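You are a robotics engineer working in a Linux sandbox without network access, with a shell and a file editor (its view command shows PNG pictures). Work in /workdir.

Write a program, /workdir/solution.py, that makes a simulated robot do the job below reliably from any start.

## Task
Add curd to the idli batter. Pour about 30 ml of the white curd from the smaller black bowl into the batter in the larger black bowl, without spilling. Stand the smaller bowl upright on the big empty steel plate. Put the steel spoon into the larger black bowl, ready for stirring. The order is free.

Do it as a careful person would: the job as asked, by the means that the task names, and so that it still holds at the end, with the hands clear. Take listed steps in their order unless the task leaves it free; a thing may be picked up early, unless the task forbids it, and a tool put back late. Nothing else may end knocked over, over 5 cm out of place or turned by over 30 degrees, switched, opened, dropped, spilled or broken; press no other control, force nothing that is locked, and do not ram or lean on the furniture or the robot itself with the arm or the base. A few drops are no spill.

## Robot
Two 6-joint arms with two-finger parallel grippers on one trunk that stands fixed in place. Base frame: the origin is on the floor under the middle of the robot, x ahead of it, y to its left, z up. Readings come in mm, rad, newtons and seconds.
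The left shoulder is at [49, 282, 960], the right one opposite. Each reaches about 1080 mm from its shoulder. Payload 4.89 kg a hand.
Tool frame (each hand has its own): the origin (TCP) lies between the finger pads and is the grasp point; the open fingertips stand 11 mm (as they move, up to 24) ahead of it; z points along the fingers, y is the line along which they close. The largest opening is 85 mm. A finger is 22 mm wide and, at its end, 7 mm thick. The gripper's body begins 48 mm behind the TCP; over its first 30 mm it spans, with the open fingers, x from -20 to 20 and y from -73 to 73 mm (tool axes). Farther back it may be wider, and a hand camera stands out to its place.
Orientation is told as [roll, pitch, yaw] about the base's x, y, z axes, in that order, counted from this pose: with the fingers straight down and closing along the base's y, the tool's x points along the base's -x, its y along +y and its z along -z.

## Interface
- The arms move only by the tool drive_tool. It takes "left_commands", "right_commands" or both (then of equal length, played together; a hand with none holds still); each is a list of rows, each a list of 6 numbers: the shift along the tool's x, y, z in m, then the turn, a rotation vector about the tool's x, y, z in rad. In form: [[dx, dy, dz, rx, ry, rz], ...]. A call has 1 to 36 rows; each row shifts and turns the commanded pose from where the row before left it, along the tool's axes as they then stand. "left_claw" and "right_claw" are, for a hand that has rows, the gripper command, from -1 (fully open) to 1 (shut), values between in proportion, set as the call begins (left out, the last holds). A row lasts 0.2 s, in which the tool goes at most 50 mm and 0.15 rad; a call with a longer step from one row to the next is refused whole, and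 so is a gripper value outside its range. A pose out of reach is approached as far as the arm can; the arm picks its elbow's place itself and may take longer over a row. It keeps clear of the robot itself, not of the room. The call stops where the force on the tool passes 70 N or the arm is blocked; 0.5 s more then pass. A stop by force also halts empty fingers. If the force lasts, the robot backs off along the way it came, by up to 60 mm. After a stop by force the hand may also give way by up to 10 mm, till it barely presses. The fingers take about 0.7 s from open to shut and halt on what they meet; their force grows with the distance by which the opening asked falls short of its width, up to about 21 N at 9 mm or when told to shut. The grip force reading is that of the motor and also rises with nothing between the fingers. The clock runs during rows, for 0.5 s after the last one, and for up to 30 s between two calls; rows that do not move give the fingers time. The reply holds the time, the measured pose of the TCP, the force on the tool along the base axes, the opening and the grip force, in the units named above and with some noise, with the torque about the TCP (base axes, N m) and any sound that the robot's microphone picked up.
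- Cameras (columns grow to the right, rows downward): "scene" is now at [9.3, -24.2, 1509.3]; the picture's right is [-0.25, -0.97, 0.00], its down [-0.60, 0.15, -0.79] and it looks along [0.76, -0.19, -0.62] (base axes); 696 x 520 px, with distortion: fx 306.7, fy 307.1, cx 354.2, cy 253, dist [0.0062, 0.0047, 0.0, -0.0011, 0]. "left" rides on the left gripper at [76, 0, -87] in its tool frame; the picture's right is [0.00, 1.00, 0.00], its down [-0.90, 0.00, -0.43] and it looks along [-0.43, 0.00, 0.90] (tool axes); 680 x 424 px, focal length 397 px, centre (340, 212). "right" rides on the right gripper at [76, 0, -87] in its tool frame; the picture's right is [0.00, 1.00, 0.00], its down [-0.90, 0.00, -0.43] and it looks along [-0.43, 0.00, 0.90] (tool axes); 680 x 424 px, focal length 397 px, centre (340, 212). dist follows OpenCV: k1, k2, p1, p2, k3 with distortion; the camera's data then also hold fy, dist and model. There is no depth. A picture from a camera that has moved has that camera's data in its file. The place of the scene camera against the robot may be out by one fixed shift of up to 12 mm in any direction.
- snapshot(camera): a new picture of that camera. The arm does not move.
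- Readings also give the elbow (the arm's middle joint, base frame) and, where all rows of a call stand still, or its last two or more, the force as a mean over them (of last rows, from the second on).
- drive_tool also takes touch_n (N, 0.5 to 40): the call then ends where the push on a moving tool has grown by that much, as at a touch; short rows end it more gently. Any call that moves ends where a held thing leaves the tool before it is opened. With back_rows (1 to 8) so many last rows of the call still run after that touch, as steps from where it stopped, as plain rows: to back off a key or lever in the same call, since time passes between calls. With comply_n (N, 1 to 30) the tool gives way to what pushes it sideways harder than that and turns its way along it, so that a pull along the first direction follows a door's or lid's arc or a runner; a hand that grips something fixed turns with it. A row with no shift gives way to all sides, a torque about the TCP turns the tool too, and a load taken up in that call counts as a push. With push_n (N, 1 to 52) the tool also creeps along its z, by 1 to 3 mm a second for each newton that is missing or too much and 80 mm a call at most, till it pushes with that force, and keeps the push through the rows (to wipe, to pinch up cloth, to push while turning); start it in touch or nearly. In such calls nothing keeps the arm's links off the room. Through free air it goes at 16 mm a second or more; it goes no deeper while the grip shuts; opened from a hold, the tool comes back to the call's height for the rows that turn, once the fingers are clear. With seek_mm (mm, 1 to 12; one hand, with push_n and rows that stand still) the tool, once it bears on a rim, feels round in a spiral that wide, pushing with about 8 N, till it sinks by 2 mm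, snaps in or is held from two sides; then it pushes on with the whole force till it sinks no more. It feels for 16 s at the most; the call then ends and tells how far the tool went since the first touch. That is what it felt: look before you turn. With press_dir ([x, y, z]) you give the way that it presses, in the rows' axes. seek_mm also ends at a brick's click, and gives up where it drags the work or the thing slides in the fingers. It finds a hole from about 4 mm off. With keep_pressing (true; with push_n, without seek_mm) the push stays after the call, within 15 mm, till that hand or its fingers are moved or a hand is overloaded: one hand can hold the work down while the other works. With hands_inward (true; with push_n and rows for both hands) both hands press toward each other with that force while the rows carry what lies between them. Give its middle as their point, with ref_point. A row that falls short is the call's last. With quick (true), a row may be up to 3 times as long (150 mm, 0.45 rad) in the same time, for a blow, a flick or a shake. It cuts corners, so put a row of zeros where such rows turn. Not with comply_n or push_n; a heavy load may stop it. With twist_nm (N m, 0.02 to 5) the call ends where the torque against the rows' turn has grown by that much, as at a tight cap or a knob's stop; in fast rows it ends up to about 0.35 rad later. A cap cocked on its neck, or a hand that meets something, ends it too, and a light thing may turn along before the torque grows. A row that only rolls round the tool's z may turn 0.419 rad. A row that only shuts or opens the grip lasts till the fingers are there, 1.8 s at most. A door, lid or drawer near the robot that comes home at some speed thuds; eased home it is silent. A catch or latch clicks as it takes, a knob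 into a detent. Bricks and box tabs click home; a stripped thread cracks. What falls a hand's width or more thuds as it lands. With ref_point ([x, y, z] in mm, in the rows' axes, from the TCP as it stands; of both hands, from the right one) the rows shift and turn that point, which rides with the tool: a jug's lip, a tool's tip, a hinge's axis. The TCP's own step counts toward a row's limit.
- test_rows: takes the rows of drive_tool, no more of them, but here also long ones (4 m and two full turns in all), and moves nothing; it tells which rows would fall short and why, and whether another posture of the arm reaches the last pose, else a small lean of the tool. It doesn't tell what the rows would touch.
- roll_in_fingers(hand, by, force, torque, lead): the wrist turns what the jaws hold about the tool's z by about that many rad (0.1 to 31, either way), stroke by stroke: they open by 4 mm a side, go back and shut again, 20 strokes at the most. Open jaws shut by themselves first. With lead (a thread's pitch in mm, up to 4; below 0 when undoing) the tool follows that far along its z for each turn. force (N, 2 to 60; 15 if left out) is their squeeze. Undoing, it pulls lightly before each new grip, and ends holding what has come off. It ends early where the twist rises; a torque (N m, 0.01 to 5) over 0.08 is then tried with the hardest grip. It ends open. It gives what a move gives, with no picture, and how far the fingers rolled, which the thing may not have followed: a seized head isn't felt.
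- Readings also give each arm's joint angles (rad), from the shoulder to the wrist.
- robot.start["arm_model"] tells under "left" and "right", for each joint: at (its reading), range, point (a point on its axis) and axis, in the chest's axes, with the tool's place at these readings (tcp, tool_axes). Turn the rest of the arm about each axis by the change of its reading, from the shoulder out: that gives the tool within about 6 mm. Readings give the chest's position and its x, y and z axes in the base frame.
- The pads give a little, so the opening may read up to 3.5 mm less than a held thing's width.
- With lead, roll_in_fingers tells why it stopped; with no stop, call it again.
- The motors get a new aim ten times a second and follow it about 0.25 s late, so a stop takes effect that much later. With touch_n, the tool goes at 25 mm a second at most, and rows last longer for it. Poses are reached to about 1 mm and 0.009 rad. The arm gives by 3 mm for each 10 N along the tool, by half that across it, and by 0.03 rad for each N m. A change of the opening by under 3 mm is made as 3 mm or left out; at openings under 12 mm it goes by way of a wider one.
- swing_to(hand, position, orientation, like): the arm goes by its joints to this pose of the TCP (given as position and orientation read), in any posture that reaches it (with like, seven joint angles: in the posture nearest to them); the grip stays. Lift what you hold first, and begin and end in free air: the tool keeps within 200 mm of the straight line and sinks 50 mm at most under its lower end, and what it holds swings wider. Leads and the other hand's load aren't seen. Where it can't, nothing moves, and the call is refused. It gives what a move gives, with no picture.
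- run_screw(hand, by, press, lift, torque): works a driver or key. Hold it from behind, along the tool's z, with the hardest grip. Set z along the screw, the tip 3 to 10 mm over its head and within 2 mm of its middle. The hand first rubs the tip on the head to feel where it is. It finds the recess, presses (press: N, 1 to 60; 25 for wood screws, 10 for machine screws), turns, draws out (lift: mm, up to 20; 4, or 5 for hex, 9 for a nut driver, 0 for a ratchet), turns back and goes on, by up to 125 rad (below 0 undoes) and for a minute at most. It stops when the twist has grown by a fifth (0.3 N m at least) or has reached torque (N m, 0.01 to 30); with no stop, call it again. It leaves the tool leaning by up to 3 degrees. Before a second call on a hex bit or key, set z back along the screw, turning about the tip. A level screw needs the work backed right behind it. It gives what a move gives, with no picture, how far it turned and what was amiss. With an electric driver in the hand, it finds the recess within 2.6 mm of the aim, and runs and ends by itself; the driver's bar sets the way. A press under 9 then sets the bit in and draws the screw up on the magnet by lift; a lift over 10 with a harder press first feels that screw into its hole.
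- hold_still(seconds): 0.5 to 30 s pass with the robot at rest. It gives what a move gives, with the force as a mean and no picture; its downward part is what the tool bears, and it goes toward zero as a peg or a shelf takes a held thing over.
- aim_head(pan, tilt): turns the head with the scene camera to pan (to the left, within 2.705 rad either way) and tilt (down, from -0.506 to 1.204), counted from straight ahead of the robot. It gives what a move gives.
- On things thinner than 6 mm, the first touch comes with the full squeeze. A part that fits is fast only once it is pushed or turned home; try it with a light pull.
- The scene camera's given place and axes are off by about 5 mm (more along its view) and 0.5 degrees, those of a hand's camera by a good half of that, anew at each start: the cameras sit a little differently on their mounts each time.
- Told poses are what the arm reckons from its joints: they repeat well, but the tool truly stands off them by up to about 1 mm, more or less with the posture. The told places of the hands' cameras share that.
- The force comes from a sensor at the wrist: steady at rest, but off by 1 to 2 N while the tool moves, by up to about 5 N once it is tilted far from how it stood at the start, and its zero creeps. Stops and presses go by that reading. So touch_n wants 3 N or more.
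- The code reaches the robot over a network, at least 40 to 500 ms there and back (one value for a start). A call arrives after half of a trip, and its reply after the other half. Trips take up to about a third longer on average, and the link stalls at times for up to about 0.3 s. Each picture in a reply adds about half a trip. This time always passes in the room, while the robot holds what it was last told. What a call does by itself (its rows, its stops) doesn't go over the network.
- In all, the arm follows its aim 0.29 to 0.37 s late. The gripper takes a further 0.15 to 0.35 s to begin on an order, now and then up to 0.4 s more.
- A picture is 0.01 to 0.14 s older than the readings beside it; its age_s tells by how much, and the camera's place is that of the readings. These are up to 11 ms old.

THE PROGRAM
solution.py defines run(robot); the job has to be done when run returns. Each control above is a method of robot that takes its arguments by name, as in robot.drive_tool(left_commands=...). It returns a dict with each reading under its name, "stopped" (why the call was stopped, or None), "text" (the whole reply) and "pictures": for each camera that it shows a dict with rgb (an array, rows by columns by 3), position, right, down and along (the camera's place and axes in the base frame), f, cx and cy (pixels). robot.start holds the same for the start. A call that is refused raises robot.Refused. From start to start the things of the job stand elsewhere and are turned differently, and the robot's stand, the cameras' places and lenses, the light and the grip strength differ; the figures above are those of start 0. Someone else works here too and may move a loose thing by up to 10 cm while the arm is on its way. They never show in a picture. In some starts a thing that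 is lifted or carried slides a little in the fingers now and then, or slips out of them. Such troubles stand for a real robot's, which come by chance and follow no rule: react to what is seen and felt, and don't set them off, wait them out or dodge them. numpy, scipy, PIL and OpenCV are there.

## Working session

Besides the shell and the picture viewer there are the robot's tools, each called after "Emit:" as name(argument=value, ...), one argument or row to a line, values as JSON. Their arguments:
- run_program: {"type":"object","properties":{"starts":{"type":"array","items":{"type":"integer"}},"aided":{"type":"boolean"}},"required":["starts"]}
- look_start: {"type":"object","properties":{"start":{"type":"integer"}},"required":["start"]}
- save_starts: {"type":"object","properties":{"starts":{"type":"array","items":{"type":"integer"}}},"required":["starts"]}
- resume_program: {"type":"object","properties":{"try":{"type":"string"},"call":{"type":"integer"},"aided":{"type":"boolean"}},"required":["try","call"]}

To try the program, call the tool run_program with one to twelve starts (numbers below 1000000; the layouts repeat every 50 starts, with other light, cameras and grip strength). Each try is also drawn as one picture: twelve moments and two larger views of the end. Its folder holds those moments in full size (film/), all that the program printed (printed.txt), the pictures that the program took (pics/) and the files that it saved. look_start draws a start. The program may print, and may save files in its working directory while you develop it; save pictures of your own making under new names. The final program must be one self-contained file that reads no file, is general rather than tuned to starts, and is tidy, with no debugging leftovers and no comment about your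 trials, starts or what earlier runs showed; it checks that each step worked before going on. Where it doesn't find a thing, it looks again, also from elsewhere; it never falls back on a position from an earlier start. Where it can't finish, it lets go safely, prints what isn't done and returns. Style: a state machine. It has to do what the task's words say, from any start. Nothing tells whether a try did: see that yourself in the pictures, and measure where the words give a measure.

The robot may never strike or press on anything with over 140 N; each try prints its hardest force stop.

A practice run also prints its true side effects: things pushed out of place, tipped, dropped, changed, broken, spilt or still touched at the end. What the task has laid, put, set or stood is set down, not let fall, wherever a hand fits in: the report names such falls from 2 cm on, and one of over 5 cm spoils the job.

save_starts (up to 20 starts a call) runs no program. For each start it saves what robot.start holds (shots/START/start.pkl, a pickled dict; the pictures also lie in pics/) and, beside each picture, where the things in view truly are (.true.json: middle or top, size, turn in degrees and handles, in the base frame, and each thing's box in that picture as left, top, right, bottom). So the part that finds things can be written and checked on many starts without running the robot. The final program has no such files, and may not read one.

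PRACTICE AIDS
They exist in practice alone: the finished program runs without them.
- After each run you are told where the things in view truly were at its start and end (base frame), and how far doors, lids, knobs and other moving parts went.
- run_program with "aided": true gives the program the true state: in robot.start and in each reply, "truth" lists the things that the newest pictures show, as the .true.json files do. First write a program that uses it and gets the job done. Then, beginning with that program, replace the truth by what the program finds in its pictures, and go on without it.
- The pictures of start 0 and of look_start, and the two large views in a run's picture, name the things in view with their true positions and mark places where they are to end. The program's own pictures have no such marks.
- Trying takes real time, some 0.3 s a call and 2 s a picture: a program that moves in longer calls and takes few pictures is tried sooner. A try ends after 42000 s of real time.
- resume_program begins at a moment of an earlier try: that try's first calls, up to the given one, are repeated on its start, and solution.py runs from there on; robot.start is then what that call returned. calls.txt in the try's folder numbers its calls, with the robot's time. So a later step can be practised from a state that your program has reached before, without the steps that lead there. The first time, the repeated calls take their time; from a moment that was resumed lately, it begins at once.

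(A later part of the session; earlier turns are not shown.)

```bash
cd /workdir && wc -l dev/p*.py && cat dev/p1_vision.py
```

```text
  473 dev/p1_vision.py
  211 dev/p2_arm.py
  580 dev/p3_job.py
   14 dev/p4_dev.py
   21 dev/prof.py
 1299 total
"""Add curd to the idli batter.

The left hand does the job and its camera does all the seeing; the right hand is parked.
The small bowl is pinched by its wall and tilted step by step over the large one, while the
rise of the batter's level gauges what has been poured. The small bowl is then stood on the
steel plate, and the spoon is laid into the batter with its handle on the rim.

Lengths are in mm and angles in rad, in the base frame unless said otherwise.
"""
import itertools
from collections import Counter
from dataclasses import dataclass, replace

import cv2
import numpy as np
from scipy import ndimage
from scipy.spatial.transform import Rotation

UP = np.array([0.0, 0.0, 1.0])
FINGERS_DOWN = np.diag([-1.0, 1.0, -1.0])
DEG = np.pi / 180

TIP = 24.0                      # the nearly shut fingertips stand so far ahead of the TCP
WALL = 2.6                      # thickness of a bowl's wall
SQUARENESS = 2.8                # exponent of the bowls' superelliptic plan
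AREA_FACTOR = 3.476             # area of that plan over its half width squared
EDGE_BIAS = 0.35                # px by which blur moves an edge toward its dark side
PLATE_RADIUS, PLATE_HEIGHT = 123.0, 23.0
SPOON_OUTLINE = np.array([(-66, 3), (-59, 5), (-35, 5.1), (-10, 4.4), (12, 3.7), (30, 6),
                          (34, 9.8), (40, 12.5), (48, 13.5), (56, 12), (62, 8.5), (66, 2)])
SPOON_HEIGHT = 4.0
BOARD_GUESS = 870.0             # rough height of the board; the camera measures it

AMOUNT = 30.0                   # ml of curd to pour
# Curd is a paste: it stops flowing with so many ml left in the small bowl at these tilts (degrees).
KEPT_AT_TILT = np.array([(40, 97.0), (50, 74.5), (56, 62.0), (62, 51.0), (70, 39.0), (85, 22.0)])
DRY_TILT, STEEPEST = 30 * DEG, 80 * DEG     # no curd leaves the bowl up to the first
POUR_GAP = 14.0                 # between the small bowl's underside and the large bowl's rim
GAUGE_LIFT = 20.0
WALL_GAP, HANDLE_GAP = 26.0, 24.0   # openings of the fingers for the bowl's wall and the spoon's handle
LEAST_DEPTH = 7.0               # of the fingertips on the bowl's wall
BACK_OFF = 45.0
HANDLE_PLACES = (-14.0, -4.0, -21.0, 5.0)   # for the grip along the spoon, in the order tried
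SPOON_PAST_MIDDLE, SPOON_TIP_HEIGHT, SPOON_OVER_RIM = 12.0, 8.0, 11.0
CARRY, CLEAR_HAND, CLEAR_WRIST = 78.0, 120.0, 205.0     # heights over the board
MOST_VISITS = 7

PARKING = (340.0, -480.0, 1250.0)
FAR_BOARD, NEAR_BOARD, PLATE_SIDE = (800, 190), (610, 150), (620, -170)
WHOLE_BOARD = [(600, 100), (780, 200), (620, -200), (800, -50), (560, 280), (880, 250), (500, -50)]

POUR = "pouring about 30 ml of curd into the batter"
STAND = "standing the small bowl on the steel plate"
LAY = "putting the spoon into the large bowl"


def log(*words):
    print(*(np.round(w, 2) if isinstance(w, (float, np.ndarray, np.floating)) else w for w in words))


# ---------------------------------------------------------------- geometry

def turn(vector):
    """The rotation matrix of a rotation vector."""
    return cv2.Rodrigues(np.asarray(vector, float))[0]


def turn_vector(matrix):
    return Rotation.from_matrix(matrix).as_rotvec()


def heading(angle):
    return np.array([np.cos(angle), np.sin(angle), 0.0])


def bearing(vector):
    return np.arctan2(vector[1], vector[0])


def wrap(angle, period=2 * np.pi):
    return (angle + period / 2) % period - period / 2


def apart(a, b):
    """Horizontal distance between two points."""
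    return float(np.hypot(a[0] - b[0], a[1] - b[1]))


@dataclass(frozen=True)
class Pose:
    p: np.ndarray
    R: np.ndarray

    def __call__(self, points):
        return np.asarray(points) @ self.R.T + self.p

    def __matmul__(self, other):
        return Pose(self(other.p), self.R @ other.R)

    def inverse(self):
        return Pose(-self.R.T @ self.p, self.R.T)

    def shifted(self, shift):
        return Pose(self.p + shift, self.R)

    def toward(self, other, part):
        """The pose that lies this part of the way to the other."""
        return Pose(self.p + part * (other.p - self.p),
                    turn(part * turn_vector(other.R @ self.R.T)) @ self.R)


def upright(point, yaw):
    return Pose(np.asarray(point, float), turn(UP * yaw))


def hand_hull(opening):
    """Corner points of the two fingers with their links, in the tool frame."""
    half = opening / 2
    tip = TIP - 13 * (opening / 85) ** 2
    side = [(11, half, tip), (11, half + 7, tip), (12, half + 15, tip - 18),
            (14, half + 27, tip - 42), (20, 0.25 * half + 62, -48), (20, half, -48)]
    return [np.array([(sx * x, sy * y, z) for x, y, z in side for sx in (-1, 1)]) for sy in (-1, 1)]


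# ---------------------------------------------------------------- pictures

class View:
    """One picture of the hand camera, with its pose and the parts that the hand hides."""

    def __init__(self, picture, camera, tool, opening):
        self.camera, self.tool = camera, tool
        self.f = picture["f"]
        self.centre = np.array([picture["cx"], picture["cy"]]) - 0.5
        self.rgb = np.asarray(picture["rgb"], np.float32) / 255
        self.grey = self.rgb.mean(2)
        self.light = self.grey ** 1.6
        self.bright = np.percentile(self.grey, 85)
        self.free = np.zeros(self.grey.shape, np.uint8)
        self.free[3:-3, 3:-3] = 1
        for finger in hand_hull(opening):
            self.hide(tool(finger), 5)

    def project(self, points):
        local = (np.asarray(points) - self.camera.p) @ self.camera.R
        return self.centre + self.f * local[..., :2] / np.maximum(local[..., 2:], 1.0)

    def on_plane(self, pixels, height):
        flat = (np.asarray(pixels, float) - self.centre) / self.f
        rays = np.concatenate([flat, np.ones_like(flat[..., :1])], -1) @ self.camera.R.T
        return self.camera.p + rays * (height - self.camera.p[2]) / np.minimum(rays[..., 2:], -1e-3)

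    def hide(self, points, margin):
        hull = cv2.convexHull(self.project(points).clip(-9000, 9000).round().astype(np.int32))
        cv2.fillConvexPoly(self.free, hull, 0)
        cv2.polylines(self.free, [hull], True, 0, 2 * margin)

    def sample(self, image, pixels, order=1):
        return ndimage.map_coordinates(image, [pixels[..., 1], pixels[..., 0]], order=order)

    def sees(self, pixels):
        return self.sample(self.free, pixels, 0) > 0

    def from_above(self, image, centre, reach, step):
        """The image redrawn on the level plane through centre: rows run along y, columns along x."""
        ticks = np.arange(-reach, reach + step / 2, step)
        x, y = np.meshgrid(ticks, ticks)
        points = centre + np.stack([x, y, np.zeros_like(x)], -1)
        pixels = self.project(points).astype(np.float32)
        shrink = step * self.f / np.linalg.norm(centre - self.camera.p)
        smooth = cv2.GaussianBlur(image, (0, 0), max(0.5, 0.45 * shrink))
        return cv2.remap(smooth, pixels, None, cv2.INTER_LINEAR), self.sees(pixels), points


def sum_along(maps, points, normals, step):
    """For each place of the maps, the mean edge evidence along an outline laid around it."""
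    reach = int(np.abs(points).max() / step) + 2
    size = maps[0].shape
    padded = [cv2.copyMakeBorder(one, reach, reach, reach, reach, cv2.BORDER_CONSTANT) for one in maps]
    total = np.zeros(size, np.float32)
    layers = np.round(normals / np.pi * len(maps)).astype(int) % len(maps)
    for (column, row), layer in zip(np.round(points / step).astype(int) + reach, layers):
        total += padded[layer][row:row + size[0], column:column + size[1]]
    return total / len(points)


# ---------------------------------------------------------------- bowls

ROUND = np.linspace(0, 2 * np.pi, 120, endpoint=False)
CIRCLE = np.stack([np.cos(ROUND), np.sin(ROUND)], 1)
PLAN = np.pad(CIRCLE / np.linalg.norm(CIRCLE, SQUARENESS, axis=1, keepdims=True), ((0, 0), (0, 1)))
ALONG_PLAN = np.roll(PLAN, -1, 0) - np.roll(PLAN, 1, 0)


def plan_radius(points):
    return (abs(points[..., 0]) ** SQUARENESS + abs(points[..., 1]) ** SQUARENESS) ** (1 / SQUARENESS)


@dataclass(frozen=True)
class Shape:
    """A rounded square bowl with a conical wall. Its frame lies in the middle of its foot."""
    name: str
    rim: float          # half width of the rim's centre line
    rim_height: float
    slope: float        # half width that the wall gains with each mm of height
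    foot: float         # half width of the foot

    def inside(self, height):
        return self.rim - WALL / 2 * np.hypot(1, self.slope) + self.slope * (height - self.rim_height)

    def body(self):
        """Points on the outside."""
        knee = 0.28 * self.rim_height
        rings = [(self.rim + WALL / 2, self.rim_height + WALL / 2),
                 (self.inside(knee) + WALL, knee), (self.foot, 0.0)]
        return np.concatenate([PLAN[::5] * half + UP * height for half, height in rings])

    def millilitres(self, low, high):
        a, b = self.inside(low), self.inside(high)
        return AREA_FACTOR * (a * a + a * b + b * b) / 3 * (high - low) / 1000


SMALL = Shape("small black bowl", 43.7, 42.75, 0.41, 22.0)
LARGE = Shape("large black bowl", 54.7, 49.7, 0.447, 28.0)


@dataclass(frozen=True)
class Bowl:
    shape: Shape
    pose: Pose
    level: float = None     # height of a level content over the foot; None if it lies uneven
    rim_found: int = 0      # outline points that the picture confirmed
    level_found: int = 0
    match: float = 0.0      # their share of those in sight
    black: float = 0.0      # share of the rim in sight that shows black

    @property
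    def yaw(self):
        return bearing(self.pose.R[:, 0])


def bowl_edges(view, bowl):
    """The edges that a bowl should show, in three runs: the rim's outside, the rim's inside where
    it hides the content, and the content's shore. Gives their pixels, their normals (from dark
    to bright) and which of them are in sight."""
    shape = bowl.shape
    eye = bowl.pose.inverse()(view.camera.p)
    level = bowl.level if bowl.level is not None else shape.rim_height - 6
    line = PLAN * shape.rim + UP * shape.rim_height
    shore = PLAN * shape.inside(level) + UP * level
    aside = np.cross(line - eye, ALONG_PLAN)
    aside *= WALL / 2 / np.linalg.norm(aside, axis=1, keepdims=True)

    def seen_at(points, height):
        return plan_radius(eye + (points - eye) * ((height - eye[2]) / (points[:, 2:] - eye[2])))

    under = PLAN * (shape.rim - 11 * shape.slope) + UP * (shape.rim_height - 10)
    even = bowl.level is not None
    in_sight = np.concatenate([seen_at(under, shape.rim_height) < shape.rim - 1.0,
                               seen_at(line - aside, level) < shape.inside(level) + (-2.0 if even else 1.0),
                               (seen_at(shore, shape.rim_height) < shape.rim - 3.0) & even])
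    points = np.concatenate([line + aside, line - aside, shore])
    pixels = view.project(bowl.pose(points))
    tangents = view.project(bowl.pose(points + np.tile(ALONG_PLAN, (3, 1)))) - pixels
    normals = np.stack([-tangents[:, 1], tangents[:, 0]], 1)
    normals /= np.linalg.norm(normals, axis=1, keepdims=True)
    normals[len(PLAN):] *= -1
    return pixels - EDGE_BIAS * normals, normals, in_sight


def nearest_edges(view, pixels, normals, reach):
    """Along each normal, the steepest rise of brightness within reach px. Gives how far off it
    lies, whether it is a clear one, and whether that stretch of the picture is free."""
    steps = np.arange(-reach - 2, reach + 2.01, 0.25)
    path = pixels[:, None] + normals[:, None] * steps[:, None]
    profile = view.sample(view.light, path)
    rise = 4 * ndimage.gaussian_filter1d(profile, 3, axis=1, order=1)
    best = rise[:, 8:-8].argmax(1) + 8
    rows = np.arange(len(best))
    before, peak, after = (rise[rows, best + k] for k in (-1, 0, 1))
    offset = steps[best] + 0.125 * ((before - after) / np.minimum(before - 2 * peak + after, -1e-9)).clip(-1, 1)
    dark, bright = profile[rows, best - 8], profile[rows, best + 8]
    clear = (peak >= before) & (peak >= after) & (peak > 0.02) & (bright > 1.8 * dark)
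    return offset, clear, view.sees(path[:, ::4]).all(1)


def fit_bowl(view, vary, spread, reaches):
    """Fits the bowl vary(x) to the picture's edges, from x = 0; spread tells how far each x may be off."""
    spread = np.asarray(spread, float)
    x = np.zeros(len(spread))
    for reach in reaches:
        pixels, normals, in_sight = bowl_edges(view, vary(x))
        offset, clear, free = nearest_edges(view, pixels, normals, reach)
        use = in_sight & clear & free
        slopes = np.stack([((bowl_edges(view, vary(x + 0.01 * step))[0] - pixels) * normals).sum(1)[use] / 0.01
                           for step in np.diag(spread)], 1)
        change = np.zeros(len(x))
        for scale in (reach, reach / 3, reach / 6, reach / 6):
            weight = 1 / (1 + ((offset[use] - slopes @ change) / scale) ** 2) / max(scale, 1.0) ** 2
            change = np.linalg.solve(slopes.T * weight @ slopes + np.eye(len(x)),
                                     slopes.T * weight @ offset[use] - x / spread)
        x += change * spread
    bowl = vary(x)
    pixels, normals, in_sight = bowl_edges(view, bowl)
    offset, clear, free = nearest_edges(view, pixels, normals, 2)
    found = (in_sight & clear & free & (abs(offset) < 1.0)).reshape(3, -1)
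    rim = view.project(bowl.pose(PLAN * (bowl.shape.rim - 0.3) + UP * bowl.shape.rim_height))
    black = view.sample(view.grey, rim[view.sees(rim)]) < 0.5 * view.bright
    return replace(bowl, rim_found=int(found[:2].sum()), level_found=int(found[2].sum()),
                   match=found.sum() / max((in_sight & free).sum(), 1), black=black.sum() / max(black.size, 1))


def edge_count(view, bowl):
    """How many of a bowl's outline points lie on sharp edges of the picture."""
    pixels, normals, in_sight = bowl_edges(view, bowl)
    offset, clear, free = nearest_edges(view, pixels, normals, 3)
    return np.exp(-(offset / 1.5) ** 2)[in_sight & clear & free].sum()


def edge_score(view, bowl):
    """How well the picture's dark-to-bright edges agree, roughly, with a bowl's."""
    pixels, normals, in_sight = bowl_edges(view, bowl)
    width = 2.5 * view.f / np.linalg.norm(bowl.pose.p - view.camera.p)
    dark, bright = (view.sample(view.grey, pixels + side * width * normals) for side in (-1, 1))
    return ((bright - dark) / (bright + dark + 0.1)).clip(-0.4, 0.4)[in_sight & view.sees(pixels)].sum()


def fit_standing_bowl(view, guess, reaches=(6, 4, 2, 2), height_spread=6.0):
    def vary(x):
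        level = None if guess.level is None else guess.level + x[4]
        return Bowl(guess.shape, upright(guess.pose.p + x[:3], guess.yaw + x[3]), level)
    return fit_bowl(view, vary, (8, 8, height_spread, 0.2, 5), reaches)


def ringed_patches(view, shape, around, reach):
    """The likeliest places for a bowl: where a bright patch lies in a dark ring of its size."""
    step = 3.0
    grey, free, points = view.from_above(view.grey, around + UP * (shape.rim_height - 5), reach + 70, step)
    darkest = cv2.erode(grey, np.ones((5, 5), np.uint8))
    in_sight = sum_along([free.astype(np.float32)], shape.rim * CIRCLE, ROUND, step)
    ring = sum_along([darkest * free], shape.rim * CIRCLE, ROUND, step) / np.maximum(in_sight, 0.01)
    width = (int(0.8 * shape.rim / step),) * 2
    patch = cv2.blur(grey * free, width) / np.maximum(cv2.blur(free.astype(np.float32), width), 0.5)
    score = (patch - ring) / (patch + ring + 0.2) * (in_sight > 0.4)
    score[np.linalg.norm(points[..., :2] - around[:2], axis=-1) > reach] = 0
    peaks = np.argwhere((score == ndimage.maximum_filter(score, 11)) & (score > 0.2))
    return [points[tuple(peak)][:2] for peak in sorted(peaks, key=lambda peak: -score[tuple(peak)])[:4]]


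def find_bowl(view, shape, around, reach, even=True):
    """The best match for a bowl of this shape standing within reach of a point, or None."""
    found = []
    level = shape.rim_height - 15 if even else None
    for middle in ringed_patches(view, shape, around, reach):
        guess = Bowl(shape, upright([*middle, around[2]], 0.0), level)
        for ticks, yaws in (((-10, -5, 0, 5, 10), (0, 0.39, 0.79, 1.18)), ((-2.5, 0, 2.5), (-0.15, 0, 0.15))):
            guess = max((replace(guess, pose=upright(guess.pose.p + (dx, dy, 0), guess.yaw + yaw))
                         for dx, dy, yaw in itertools.product(ticks, ticks, yaws)),
                        key=lambda bowl: edge_score(view, bowl))
        scale = view.f / np.linalg.norm(guess.pose.p - view.camera.p)
        bowl = fit_standing_bowl(view, guess, (max(3, round(5 * scale)), max(3, round(3 * scale)), 2, 2))
        if stands_out(bowl) and abs(bowl.pose.p[2] - around[2]) < 20:
            found.append(bowl)
    return max(found, key=lambda bowl: bowl.rim_found + bowl.level_found, default=None)


def stands_out(bowl):
    if bowl.level is None:
        return bowl.rim_found >= 45 and bowl.black > 0.7
    return (bowl.rim_found >= 28 and bowl.level_found >= 35 and bowl.match > 0.6
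            and 10 < bowl.level < bowl.shape.rim_height - 2)


def confirm_bowl(view, bowl, height_spread=1.0):
    """The bowl as the picture shows it, perhaps in part only, if it stands about as given; or None."""
    seen = fit_standing_bowl(view, bowl, (12, 7, 4, 2, 2), height_spread)
    log("confirm", bowl.shape.name[:5], seen.pose.p - bowl.pose.p, seen.level, seen.rim_found, seen.level_found, seen.match, seen.black)
    there = seen.rim_found + seen.level_found >= 20 and seen.black > 0.6 and apart(seen.pose.p, bowl.pose.p) < 8
    return seen if there else None


# ---------------------------------------------------------------- plate and spoon

def edge_maps(image, free, directions, full):
    """For each direction, how clearly (0 to 1) an edge runs across it at each place of a colour image."""
    logged = np.log(image + 0.08)
    gx, gy = (cv2.Sobel(logged, cv2.CV_32F, *order, scale=0.125) for order in ((1, 0), (0, 1)))
    xx, xy, yy = ((a * b).mean(2) for a, b in ((gx, gx), (gx, gy), (gy, gy)))
    strength = np.sqrt(xx + yy)
    angle = 0.5 * np.arctan2(2 * xy, xx - yy)
    clear = (strength / full).clip(0, 1) * cv2.erode(free.astype(np.uint8), np.ones((3, 3), np.uint8))
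    return [(clear * np.cos(angle - direction) ** 8).astype(np.float32) for direction in directions], clear


DIRECTIONS = np.arange(12) * np.pi / 12


def find_plate(view, around, reach):
    """The middle of the big steel plate's foot within reach of a point on the board, or None."""
    step = 2.0
    image, free, points = view.from_above(view.rgb, around + UP * PLATE_HEIGHT, reach + PLATE_RADIUS + 9, step)
    maps, _ = edge_maps(image, free, DIRECTIONS, 0.04)
    maps = [cv2.dilate(one, np.ones((2, 2), np.uint8)) for one in maps]
    in_sight = sum_along([free.astype(np.float32)], PLATE_RADIUS * CIRCLE, ROUND, step)
    along = np.max([sum_along(maps, (PLATE_RADIUS + more) * CIRCLE, ROUND, step) for more in (-2, 0, 2)], 0)
    across = sum_along(maps, PLATE_RADIUS * CIRCLE, ROUND + np.pi / 2, step)
    coloured = ((image.max(2) - image.min(2)) > 0.4 * image.max(2) + 0.05) & free
    filled = cv2.blur(coloured.astype(np.float32), (int(PLATE_RADIUS * 1.3 / step),) * 2)
    score = (along - across) / np.maximum(in_sight, 0.45) - filled
    score[np.linalg.norm(points[..., :2] - around[:2], axis=-1) > reach] = 0
    best = np.unravel_index(score.argmax(), score.shape)
    log("plate", score[best])
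    return points[best] - UP * PLATE_HEIGHT if score[best] > 0.72 else None


def spoon_outline(grow=0.0):
    """Points along the spoon's outline (x toward its head) and the directions of their normals."""
    corners = np.concatenate([SPOON_OUTLINE, SPOON_OUTLINE[::-1] * [1, -1], SPOON_OUTLINE[:1]])
    lengths = np.linalg.norm(np.diff(corners, axis=0), axis=1) * np.where(corners[1:, 0] + corners[:-1, 0] > 60, 2, 1)
    marks = np.concatenate([[0], lengths.cumsum()])
    at = np.linspace(0, marks[-1], 80, endpoint=False)
    points = np.stack([np.interp(at, marks, corners[:, k]) for k in (0, 1)], 1)
    tangents = np.roll(points, -1, 0) - np.roll(points, 1, 0)
    normals = np.arctan2(tangents[:, 0], -tangents[:, 1])
    return points + grow * np.stack([np.cos(normals), np.sin(normals)], 1), normals


def match_outline(view, middle, reach, step, yaws, part=slice(None), least_seen=1.0, loneliness=0.6):
    """The best score and pose for a part of the spoon's outline within reach of a point, at that
    point's height. Loneliness is the weight of having nothing but bare board around it."""
    image, free, points = view.from_above(view.rgb, middle, reach + 80, step)
    maps, clear = edge_maps(image, free, DIRECTIONS, 0.035 * step ** 0.5)
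    if step > 1:
        maps = [cv2.dilate(one, np.ones((2, 2), np.uint8)) for one in maps]
    busy = np.where(free, np.maximum(clear, image.mean(2) < 0.4 * view.bright), 0.5 * least_seen).astype(np.float32)
    outside = np.linalg.norm(points[..., :2] - middle[:2], axis=-1) > reach
    outline, normals = (one[part] for one in spoon_outline())
    margin = spoon_outline(11.0)[0][part][::2]
    best = (-np.inf, None)
    for yaw in yaws:
        spin = turn(UP * yaw)[:2, :2].T
        score = sum_along(maps, outline @ spin, normals + yaw, step)
        if least_seen < 1:
            score /= np.maximum(sum_along([free.astype(np.float32)], outline @ spin, normals, step), least_seen)
        score -= loneliness * sum_along([busy], margin @ spin, normals[::2], step)
        score[outside] = -1
        place = np.unravel_index(score.argmax(), score.shape)
        if score[place] > best[0]:
            best = (score[place], upright(points[place], yaw))
    return best


def confirm_spoon(view, spoon, least_seen):
    """The bettered pose of the spoon if it lies on the board about as given, or None."""
    yaws = bearing(spoon.R[:, 0]) + np.arange(-4, 4.1, 0.5) * DEG
    score, seen = match_outline(view, spoon.p + UP * SPOON_HEIGHT, 6, 0.8, yaws, least_seen=least_seen)
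    log("spoon", score, seen.p - spoon.p)
    return seen.shifted(-UP * SPOON_HEIGHT) if score > 0.45 else None


def find_spoon(view, around, reach):
    """The pose of the steel spoon (x toward its head) lying within reach of a point, or None."""
    _, rough = match_outline(view, around + UP * SPOON_HEIGHT, reach, 2.0, np.arange(0, 360, 4) * DEG)
    return confirm_spoon(view, rough.shifted(-UP * SPOON_HEIGHT), 1.0)


def handle_shows(view, bowl, way):
    """Whether the spoon's handle runs out over the large bowl's rim near the bearing way."""
    outline = spoon_outline()[0]
    handle = (-60 < outline[:, 0]) & (outline[:, 0] < -5)
    middle = bowl.pose.p + heading(way) * 35 + UP * (LARGE.rim_height + 6)
    score, seen = match_outline(view, middle, 24, 0.8, way + np.pi + np.arange(-24, 24.1, 1.5) * DEG, handle, loneliness=0)
    log("handle", score, seen.p - middle, wrap(bearing(seen.R[:, 0]) - way - np.pi) / DEG)
    return score > 0.5
```

```bash
cd /workdir && cat dev/p2_arm.py dev/p4_dev.py dev/mk.sh
```

```text
# ---------------------------------------------------------------- the arm

class Trouble(Exception):
    """A step went wrong in a way that the state machine may get over."""


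class Arm:
    """One arm: its kinematics, its moves and its last readings."""

    def __init__(self, robot, side):
        self.robot, self.side = robot, side
        model = robot.start["arm_model"][side]
        chest = Pose(np.array(robot.start["chest position"]), np.array(robot.start["chest axes"]).T)
        self.real = np.linalg.norm(model["axis"], axis=1) > 0.5
        axes = np.array(model["axis"])[self.real] @ chest.R.T
        self.axes = axes / np.linalg.norm(axes, axis=1, keepdims=True)
        self.points = chest(np.array(model["point"])[self.real])
        self.rest = np.array(model["at"])[self.real]
        self.limits = np.array(model["range"])[self.real]
        self.rest_tool = chest @ Pose(np.array(model["tcp"]), np.array(model["tool_axes"]).T)
        self.lowest_wrist = -np.inf
        self.read(robot.start)

    def read(self, reply):
        def own(name):
            return np.array(reply[f"{self.side}_{name}"], float)
        self.tool = Pose(own("position"), Rotation.from_euler("xyz", own("orientation")).as_matrix() @ FINGERS_DOWN)
        self.joints = own("joint angles")[self.real]
        self.opening = float(own("gripper_width"))
        self.force = own("contact_force")
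        self.time = reply["t"]

    def forward(self, joints):
        """The tool's pose, and a point and the axis of each joint."""
        link = Pose(np.zeros(3), np.eye(3))
        points, axes = [], []
        for axis, point, angle in zip(self.axes, self.points, joints - self.rest):
            points.append(link(point))
            axes.append(link.R @ axis)
            spin = turn(axis * angle)
            link = link @ Pose(point - spin @ point, spin)
        return link @ self.rest_tool, np.array(points), np.array(axes)

    def solve(self, pose, joints):
        """Joint angles for a pose, found from the given ones, and the wrist's height; or None."""
        for _ in range(25):
            tool, points, axes = self.forward(joints)
            error = np.concatenate([(pose.p - tool.p) / 300, cv2.Rodrigues(pose.R @ tool.R.T)[0].ravel()])
            if np.abs(error).max() < 2e-3:
                return joints, points[3:5, 2].min()
            jacobian = np.vstack([np.cross(axes, tool.p - points).T / 300, axes.T])
            change = jacobian.T @ np.linalg.solve(jacobian @ jacobian.T + 1e-3 * np.eye(6), error)
            joints = joints + change * min(1.0, 0.5 / max(np.abs(change).max(), 1e-9))
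        return None

    def strain(self, poses, joints=None):
        """How near a run of poses comes to the arm's limits, from 0 (easy) to inf (beyond them).
        It starts from the given joints or, without any, as suits the first pose."""
        worst = 0.0
        for pose in poses:
            found = self.solve(pose, self.rest if joints is None else joints)
            if found is None:
                return np.inf
            if joints is None:
                found[0][5] = wrap(found[0][5])
            joints, wrist = found
            spare = np.minimum(joints - self.limits[:, 0], self.limits[:, 1] - joints)
            spare = min(spare.min() - 0.12, abs(np.sin(joints[4])) - 0.3, (wrist - self.lowest_wrist) / 80)
            if spare < 0:
                return np.inf
            worst = max(worst, 1 - spare / 0.45)
        return worst

    def drive(self, rows, **options):
        """Plays rows; returns why they were stopped, or None."""
        for first in range(0, len(rows), 36):
            reply = self.robot.drive_tool(**{f"{self.side}_commands": rows[first:first + 36]}, **options)
            self.read(reply)
            if reply["stopped"]:
                log("stopped:", reply["stopped"][:70])
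                return reply["stopped"]
        return None

    def rows(self, legs, step, angle, ease=True):
        """Rows along the legs, each a list of poses; the tool slows down at the end of each leg."""
        rows, here = [], self.tool
        for leg in legs:
            poses = [here, *leg]
            marks = np.cumsum([0] + [max(np.linalg.norm(b.p - a.p) / step,
                                         np.linalg.norm(turn_vector(b.R @ a.R.T)) / angle, 1e-6)
                                     for a, b in zip(poses, poses[1:])])
            count = int(np.ceil(marks[-1])) + (2 if ease and marks[-1] > 0.4 else 0)
            speeds = np.minimum(np.minimum(np.arange(1, count + 1), np.arange(count, 0, -1)), 3 if ease else 1)
            for mark in speeds.cumsum() / speeds.sum() * marks[-1]:
                k = min(np.searchsorted(marks, mark), len(poses) - 1)
                there = poses[k - 1].toward(poses[k], (mark - marks[k - 1]) / (marks[k] - marks[k - 1]))
                change = here.inverse() @ there
                rows.append([*(change.p / 1000).tolist(), *turn_vector(change.R).tolist()])
                here = there
        return rows

    def move(self, *legs, step=40.0, angle=0.12, opening=None):
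        """Goes through free air along the legs and checks that it got there."""
        options = {} if opening is None else {f"{self.side}_claw": 1 - opening / 42.5}
        stopped = self.drive(self.rows(legs, step, angle), **options)
        miss = self.tool.inverse() @ legs[-1][-1]
        if stopped or np.linalg.norm(miss.p) > 6 or np.linalg.norm(turn_vector(miss.R)) > 0.05:
            raise Trouble(f"the {self.side} hand did not get where it should ({stopped or 'it fell short'})")

    def feel(self, goal, step, force=4.0):
        """Goes slowly toward a pose; returns whether a touch ended the move."""
        return self.drive(self.rows([[goal]], step, 0.05, ease=False), touch_n=force) is not None

    def grip(self, opening):
        self.drive([[0.0] * 6], **{f"{self.side}_claw": 1 - opening / 42.5})

    def wait(self, seconds):
        self.read(self.robot.hold_still(seconds=seconds))

    def route(self, goal, height, load=None):
        """Legs that take the tool (or its load, given in the tool frame) up to a height, across and
        down to the goal, turning about the vertical and bending inward as the arm needs; or None."""
        load = load or Pose(np.zeros(3), np.eye(3))
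        start, end = self.tool @ load, goal @ load
        first, last = (pose.shifted(UP * max(0.0, height - pose.p[2])) for pose in (start, end))
        *_, z, w = Rotation.from_matrix(last.R @ first.R.T).as_quat()
        short = wrap(2 * np.arctan2(z, w))
        spins = (short, short - np.copysign(2 * np.pi, short))
        for spin, inward, lead in itertools.product(spins, (0, 80, 160), (1.0, 0.4, 2.5)):
            unspun = Pose(last.p, turn(-UP * spin) @ last.R)
            across = [Pose(first.toward(last, part ** (1 / lead)).p - (inward * np.sin(np.pi * part), 0, 0),
                           turn(UP * spin * part) @ first.toward(unspun, part).R)
                      for part in np.linspace(0, 1, 8 + int(4 * abs(spin)))[1:]]
            legs = [[pose @ load.inverse() for pose in leg] for leg in ([first], across, [end])]
            if self.strain(itertools.chain(*legs[1:]), self.joints) < np.inf:
                return legs
        return None

    def travel(self, goal, height, load=None, **options):
        legs = self.route(goal, height, load)
        if legs is None:
            raise Trouble("no way leads to the next pose")
        self.move(*legs, **options)


# ---------------------------------------------------------------- the hand camera

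def told_camera(picture):
    axes = np.stack([picture["right"], picture["down"], picture["along"]], 1)
    return Pose(np.array(picture["position"], float), Rotation.from_matrix(axes).as_matrix())


class Eye:
    """The hand camera. From the bowls that it sees from several sides it learns how it truly
    sits on its mount and how high the board is."""

    def __init__(self, robot, arm):
        self.robot, self.arm = robot, arm
        self.mount = arm.tool.inverse() @ told_camera(robot.start["pictures"][arm.side])
        self.error = Pose(np.zeros(3), np.eye(3))
        self.board = BOARD_GUESS
        self.stands, self.sightings = [], []
        self.first_valid = 0        # the stands before this one have been left since

    def look(self):
        picture = self.robot.snapshot(camera=self.arm.side)["pictures"][self.arm.side]
        told = told_camera(picture)
        return View(picture, told @ self.error, told @ self.mount.inverse(), self.arm.opening)

    def look_at(self, target, distance, yaw, opening=85):
        """Looks at a point, as steeply as the arm can and with the hand near this yaw; or gives None."""
        for pitch, aside in itertools.product((0.35, 0.15, -0.05, -0.25), (0.0, 0.5, -0.5, 1.0, -1.0)):
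            R = turn(UP * (yaw + aside)) @ turn([0, pitch, 0]) @ FINGERS_DOWN
            pose = Pose(target - R @ self.mount([0, 0, distance]), R)
            if self.arm.strain([pose]) < 0.7:
                legs = self.arm.route(pose, self.board + CLEAR_HAND)
                if legs:
                    self.arm.move(*legs, opening=opening)
                    return self.look()
        return None

    def forget_stands(self):
        self.first_valid = len(self.stands)

    def learn(self, view, bowl):
        """Takes in a sighting of a bowl that stands on the board; returns it with its place bettered."""
        stand = next((k for k, place in enumerate(self.stands)
                      if k >= self.first_valid and apart(place, bowl.pose.p) < 12), len(self.stands))
        if stand == len(self.stands):
            self.stands.append(bowl.pose.p)
        self.sightings.append((stand, view.tool @ self.mount, view.camera.inverse()(bowl.pose.p)))
        count = 7 + 2 * len(self.stands)    # the mount's shift and turn, the board's height, the stands
        rows = [np.eye(7, count) / np.array([2.5, 2.5, 3.5, 0.005, 0.005, 0.005, 15.0])[:, None]]
        wanted = [rows[0][:, 6] * BOARD_GUESS]
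        for k, told, local in self.sightings:
            row = np.zeros((3, count))
            row[:, :3], row[:, 3:6] = told.R, told.R @ np.cross(np.eye(3), local).T
            row[0, 7 + 2 * k] = row[1, 8 + 2 * k] = row[2, 6] = -1
            distance = np.linalg.norm(local)
            ray = told.R @ local / distance
            along = np.outer(ray, ray)
            weight = (np.eye(3) - along) / 0.5 + along / (0.5 + (distance / 230) ** 2)
            rows.append(weight @ row)
            wanted.append(-weight @ told(local))
        x = np.linalg.lstsq(np.vstack(rows), np.concatenate(wanted), rcond=None)[0]
        self.error, self.board = Pose(x[:3], turn(x[3:6])), x[6]
        self.stands = [np.array([*place, self.board]) for place in x[7:].reshape(-1, 2)]
        log("learn", bowl.shape.name[:5], self.stands[stand], "level", bowl.level, bowl.rim_found, bowl.level_found, bowl.black)
        return replace(bowl, pose=upright(self.stands[stand], bowl.yaw))


EXTRA = 2
def truth(eye, name="small black bowl"):
    t = next((t for t in getattr(eye, "truth", None) or [] if t["name"] == name), None)
    return t and (t["centre"], t["tilt"])
def _look(self):
    reply = self.robot.snapshot(camera=self.arm.side); self.truth = reply.get("truth")
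    picture = reply["pictures"][self.arm.side]
    told = told_camera(picture)
    return View(picture, told @ self.error, told @ self.mount.inverse(), self.arm.opening)
Eye.look = _look
def survey(job):
    return ""
cd /workdir; cat dev/p1_vision.py dev/p2_arm.py dev/p3_job.py dev/p4_dev.py > solution.py; python -c "import ast;ast.parse(open('solution.py').read())"; date
```

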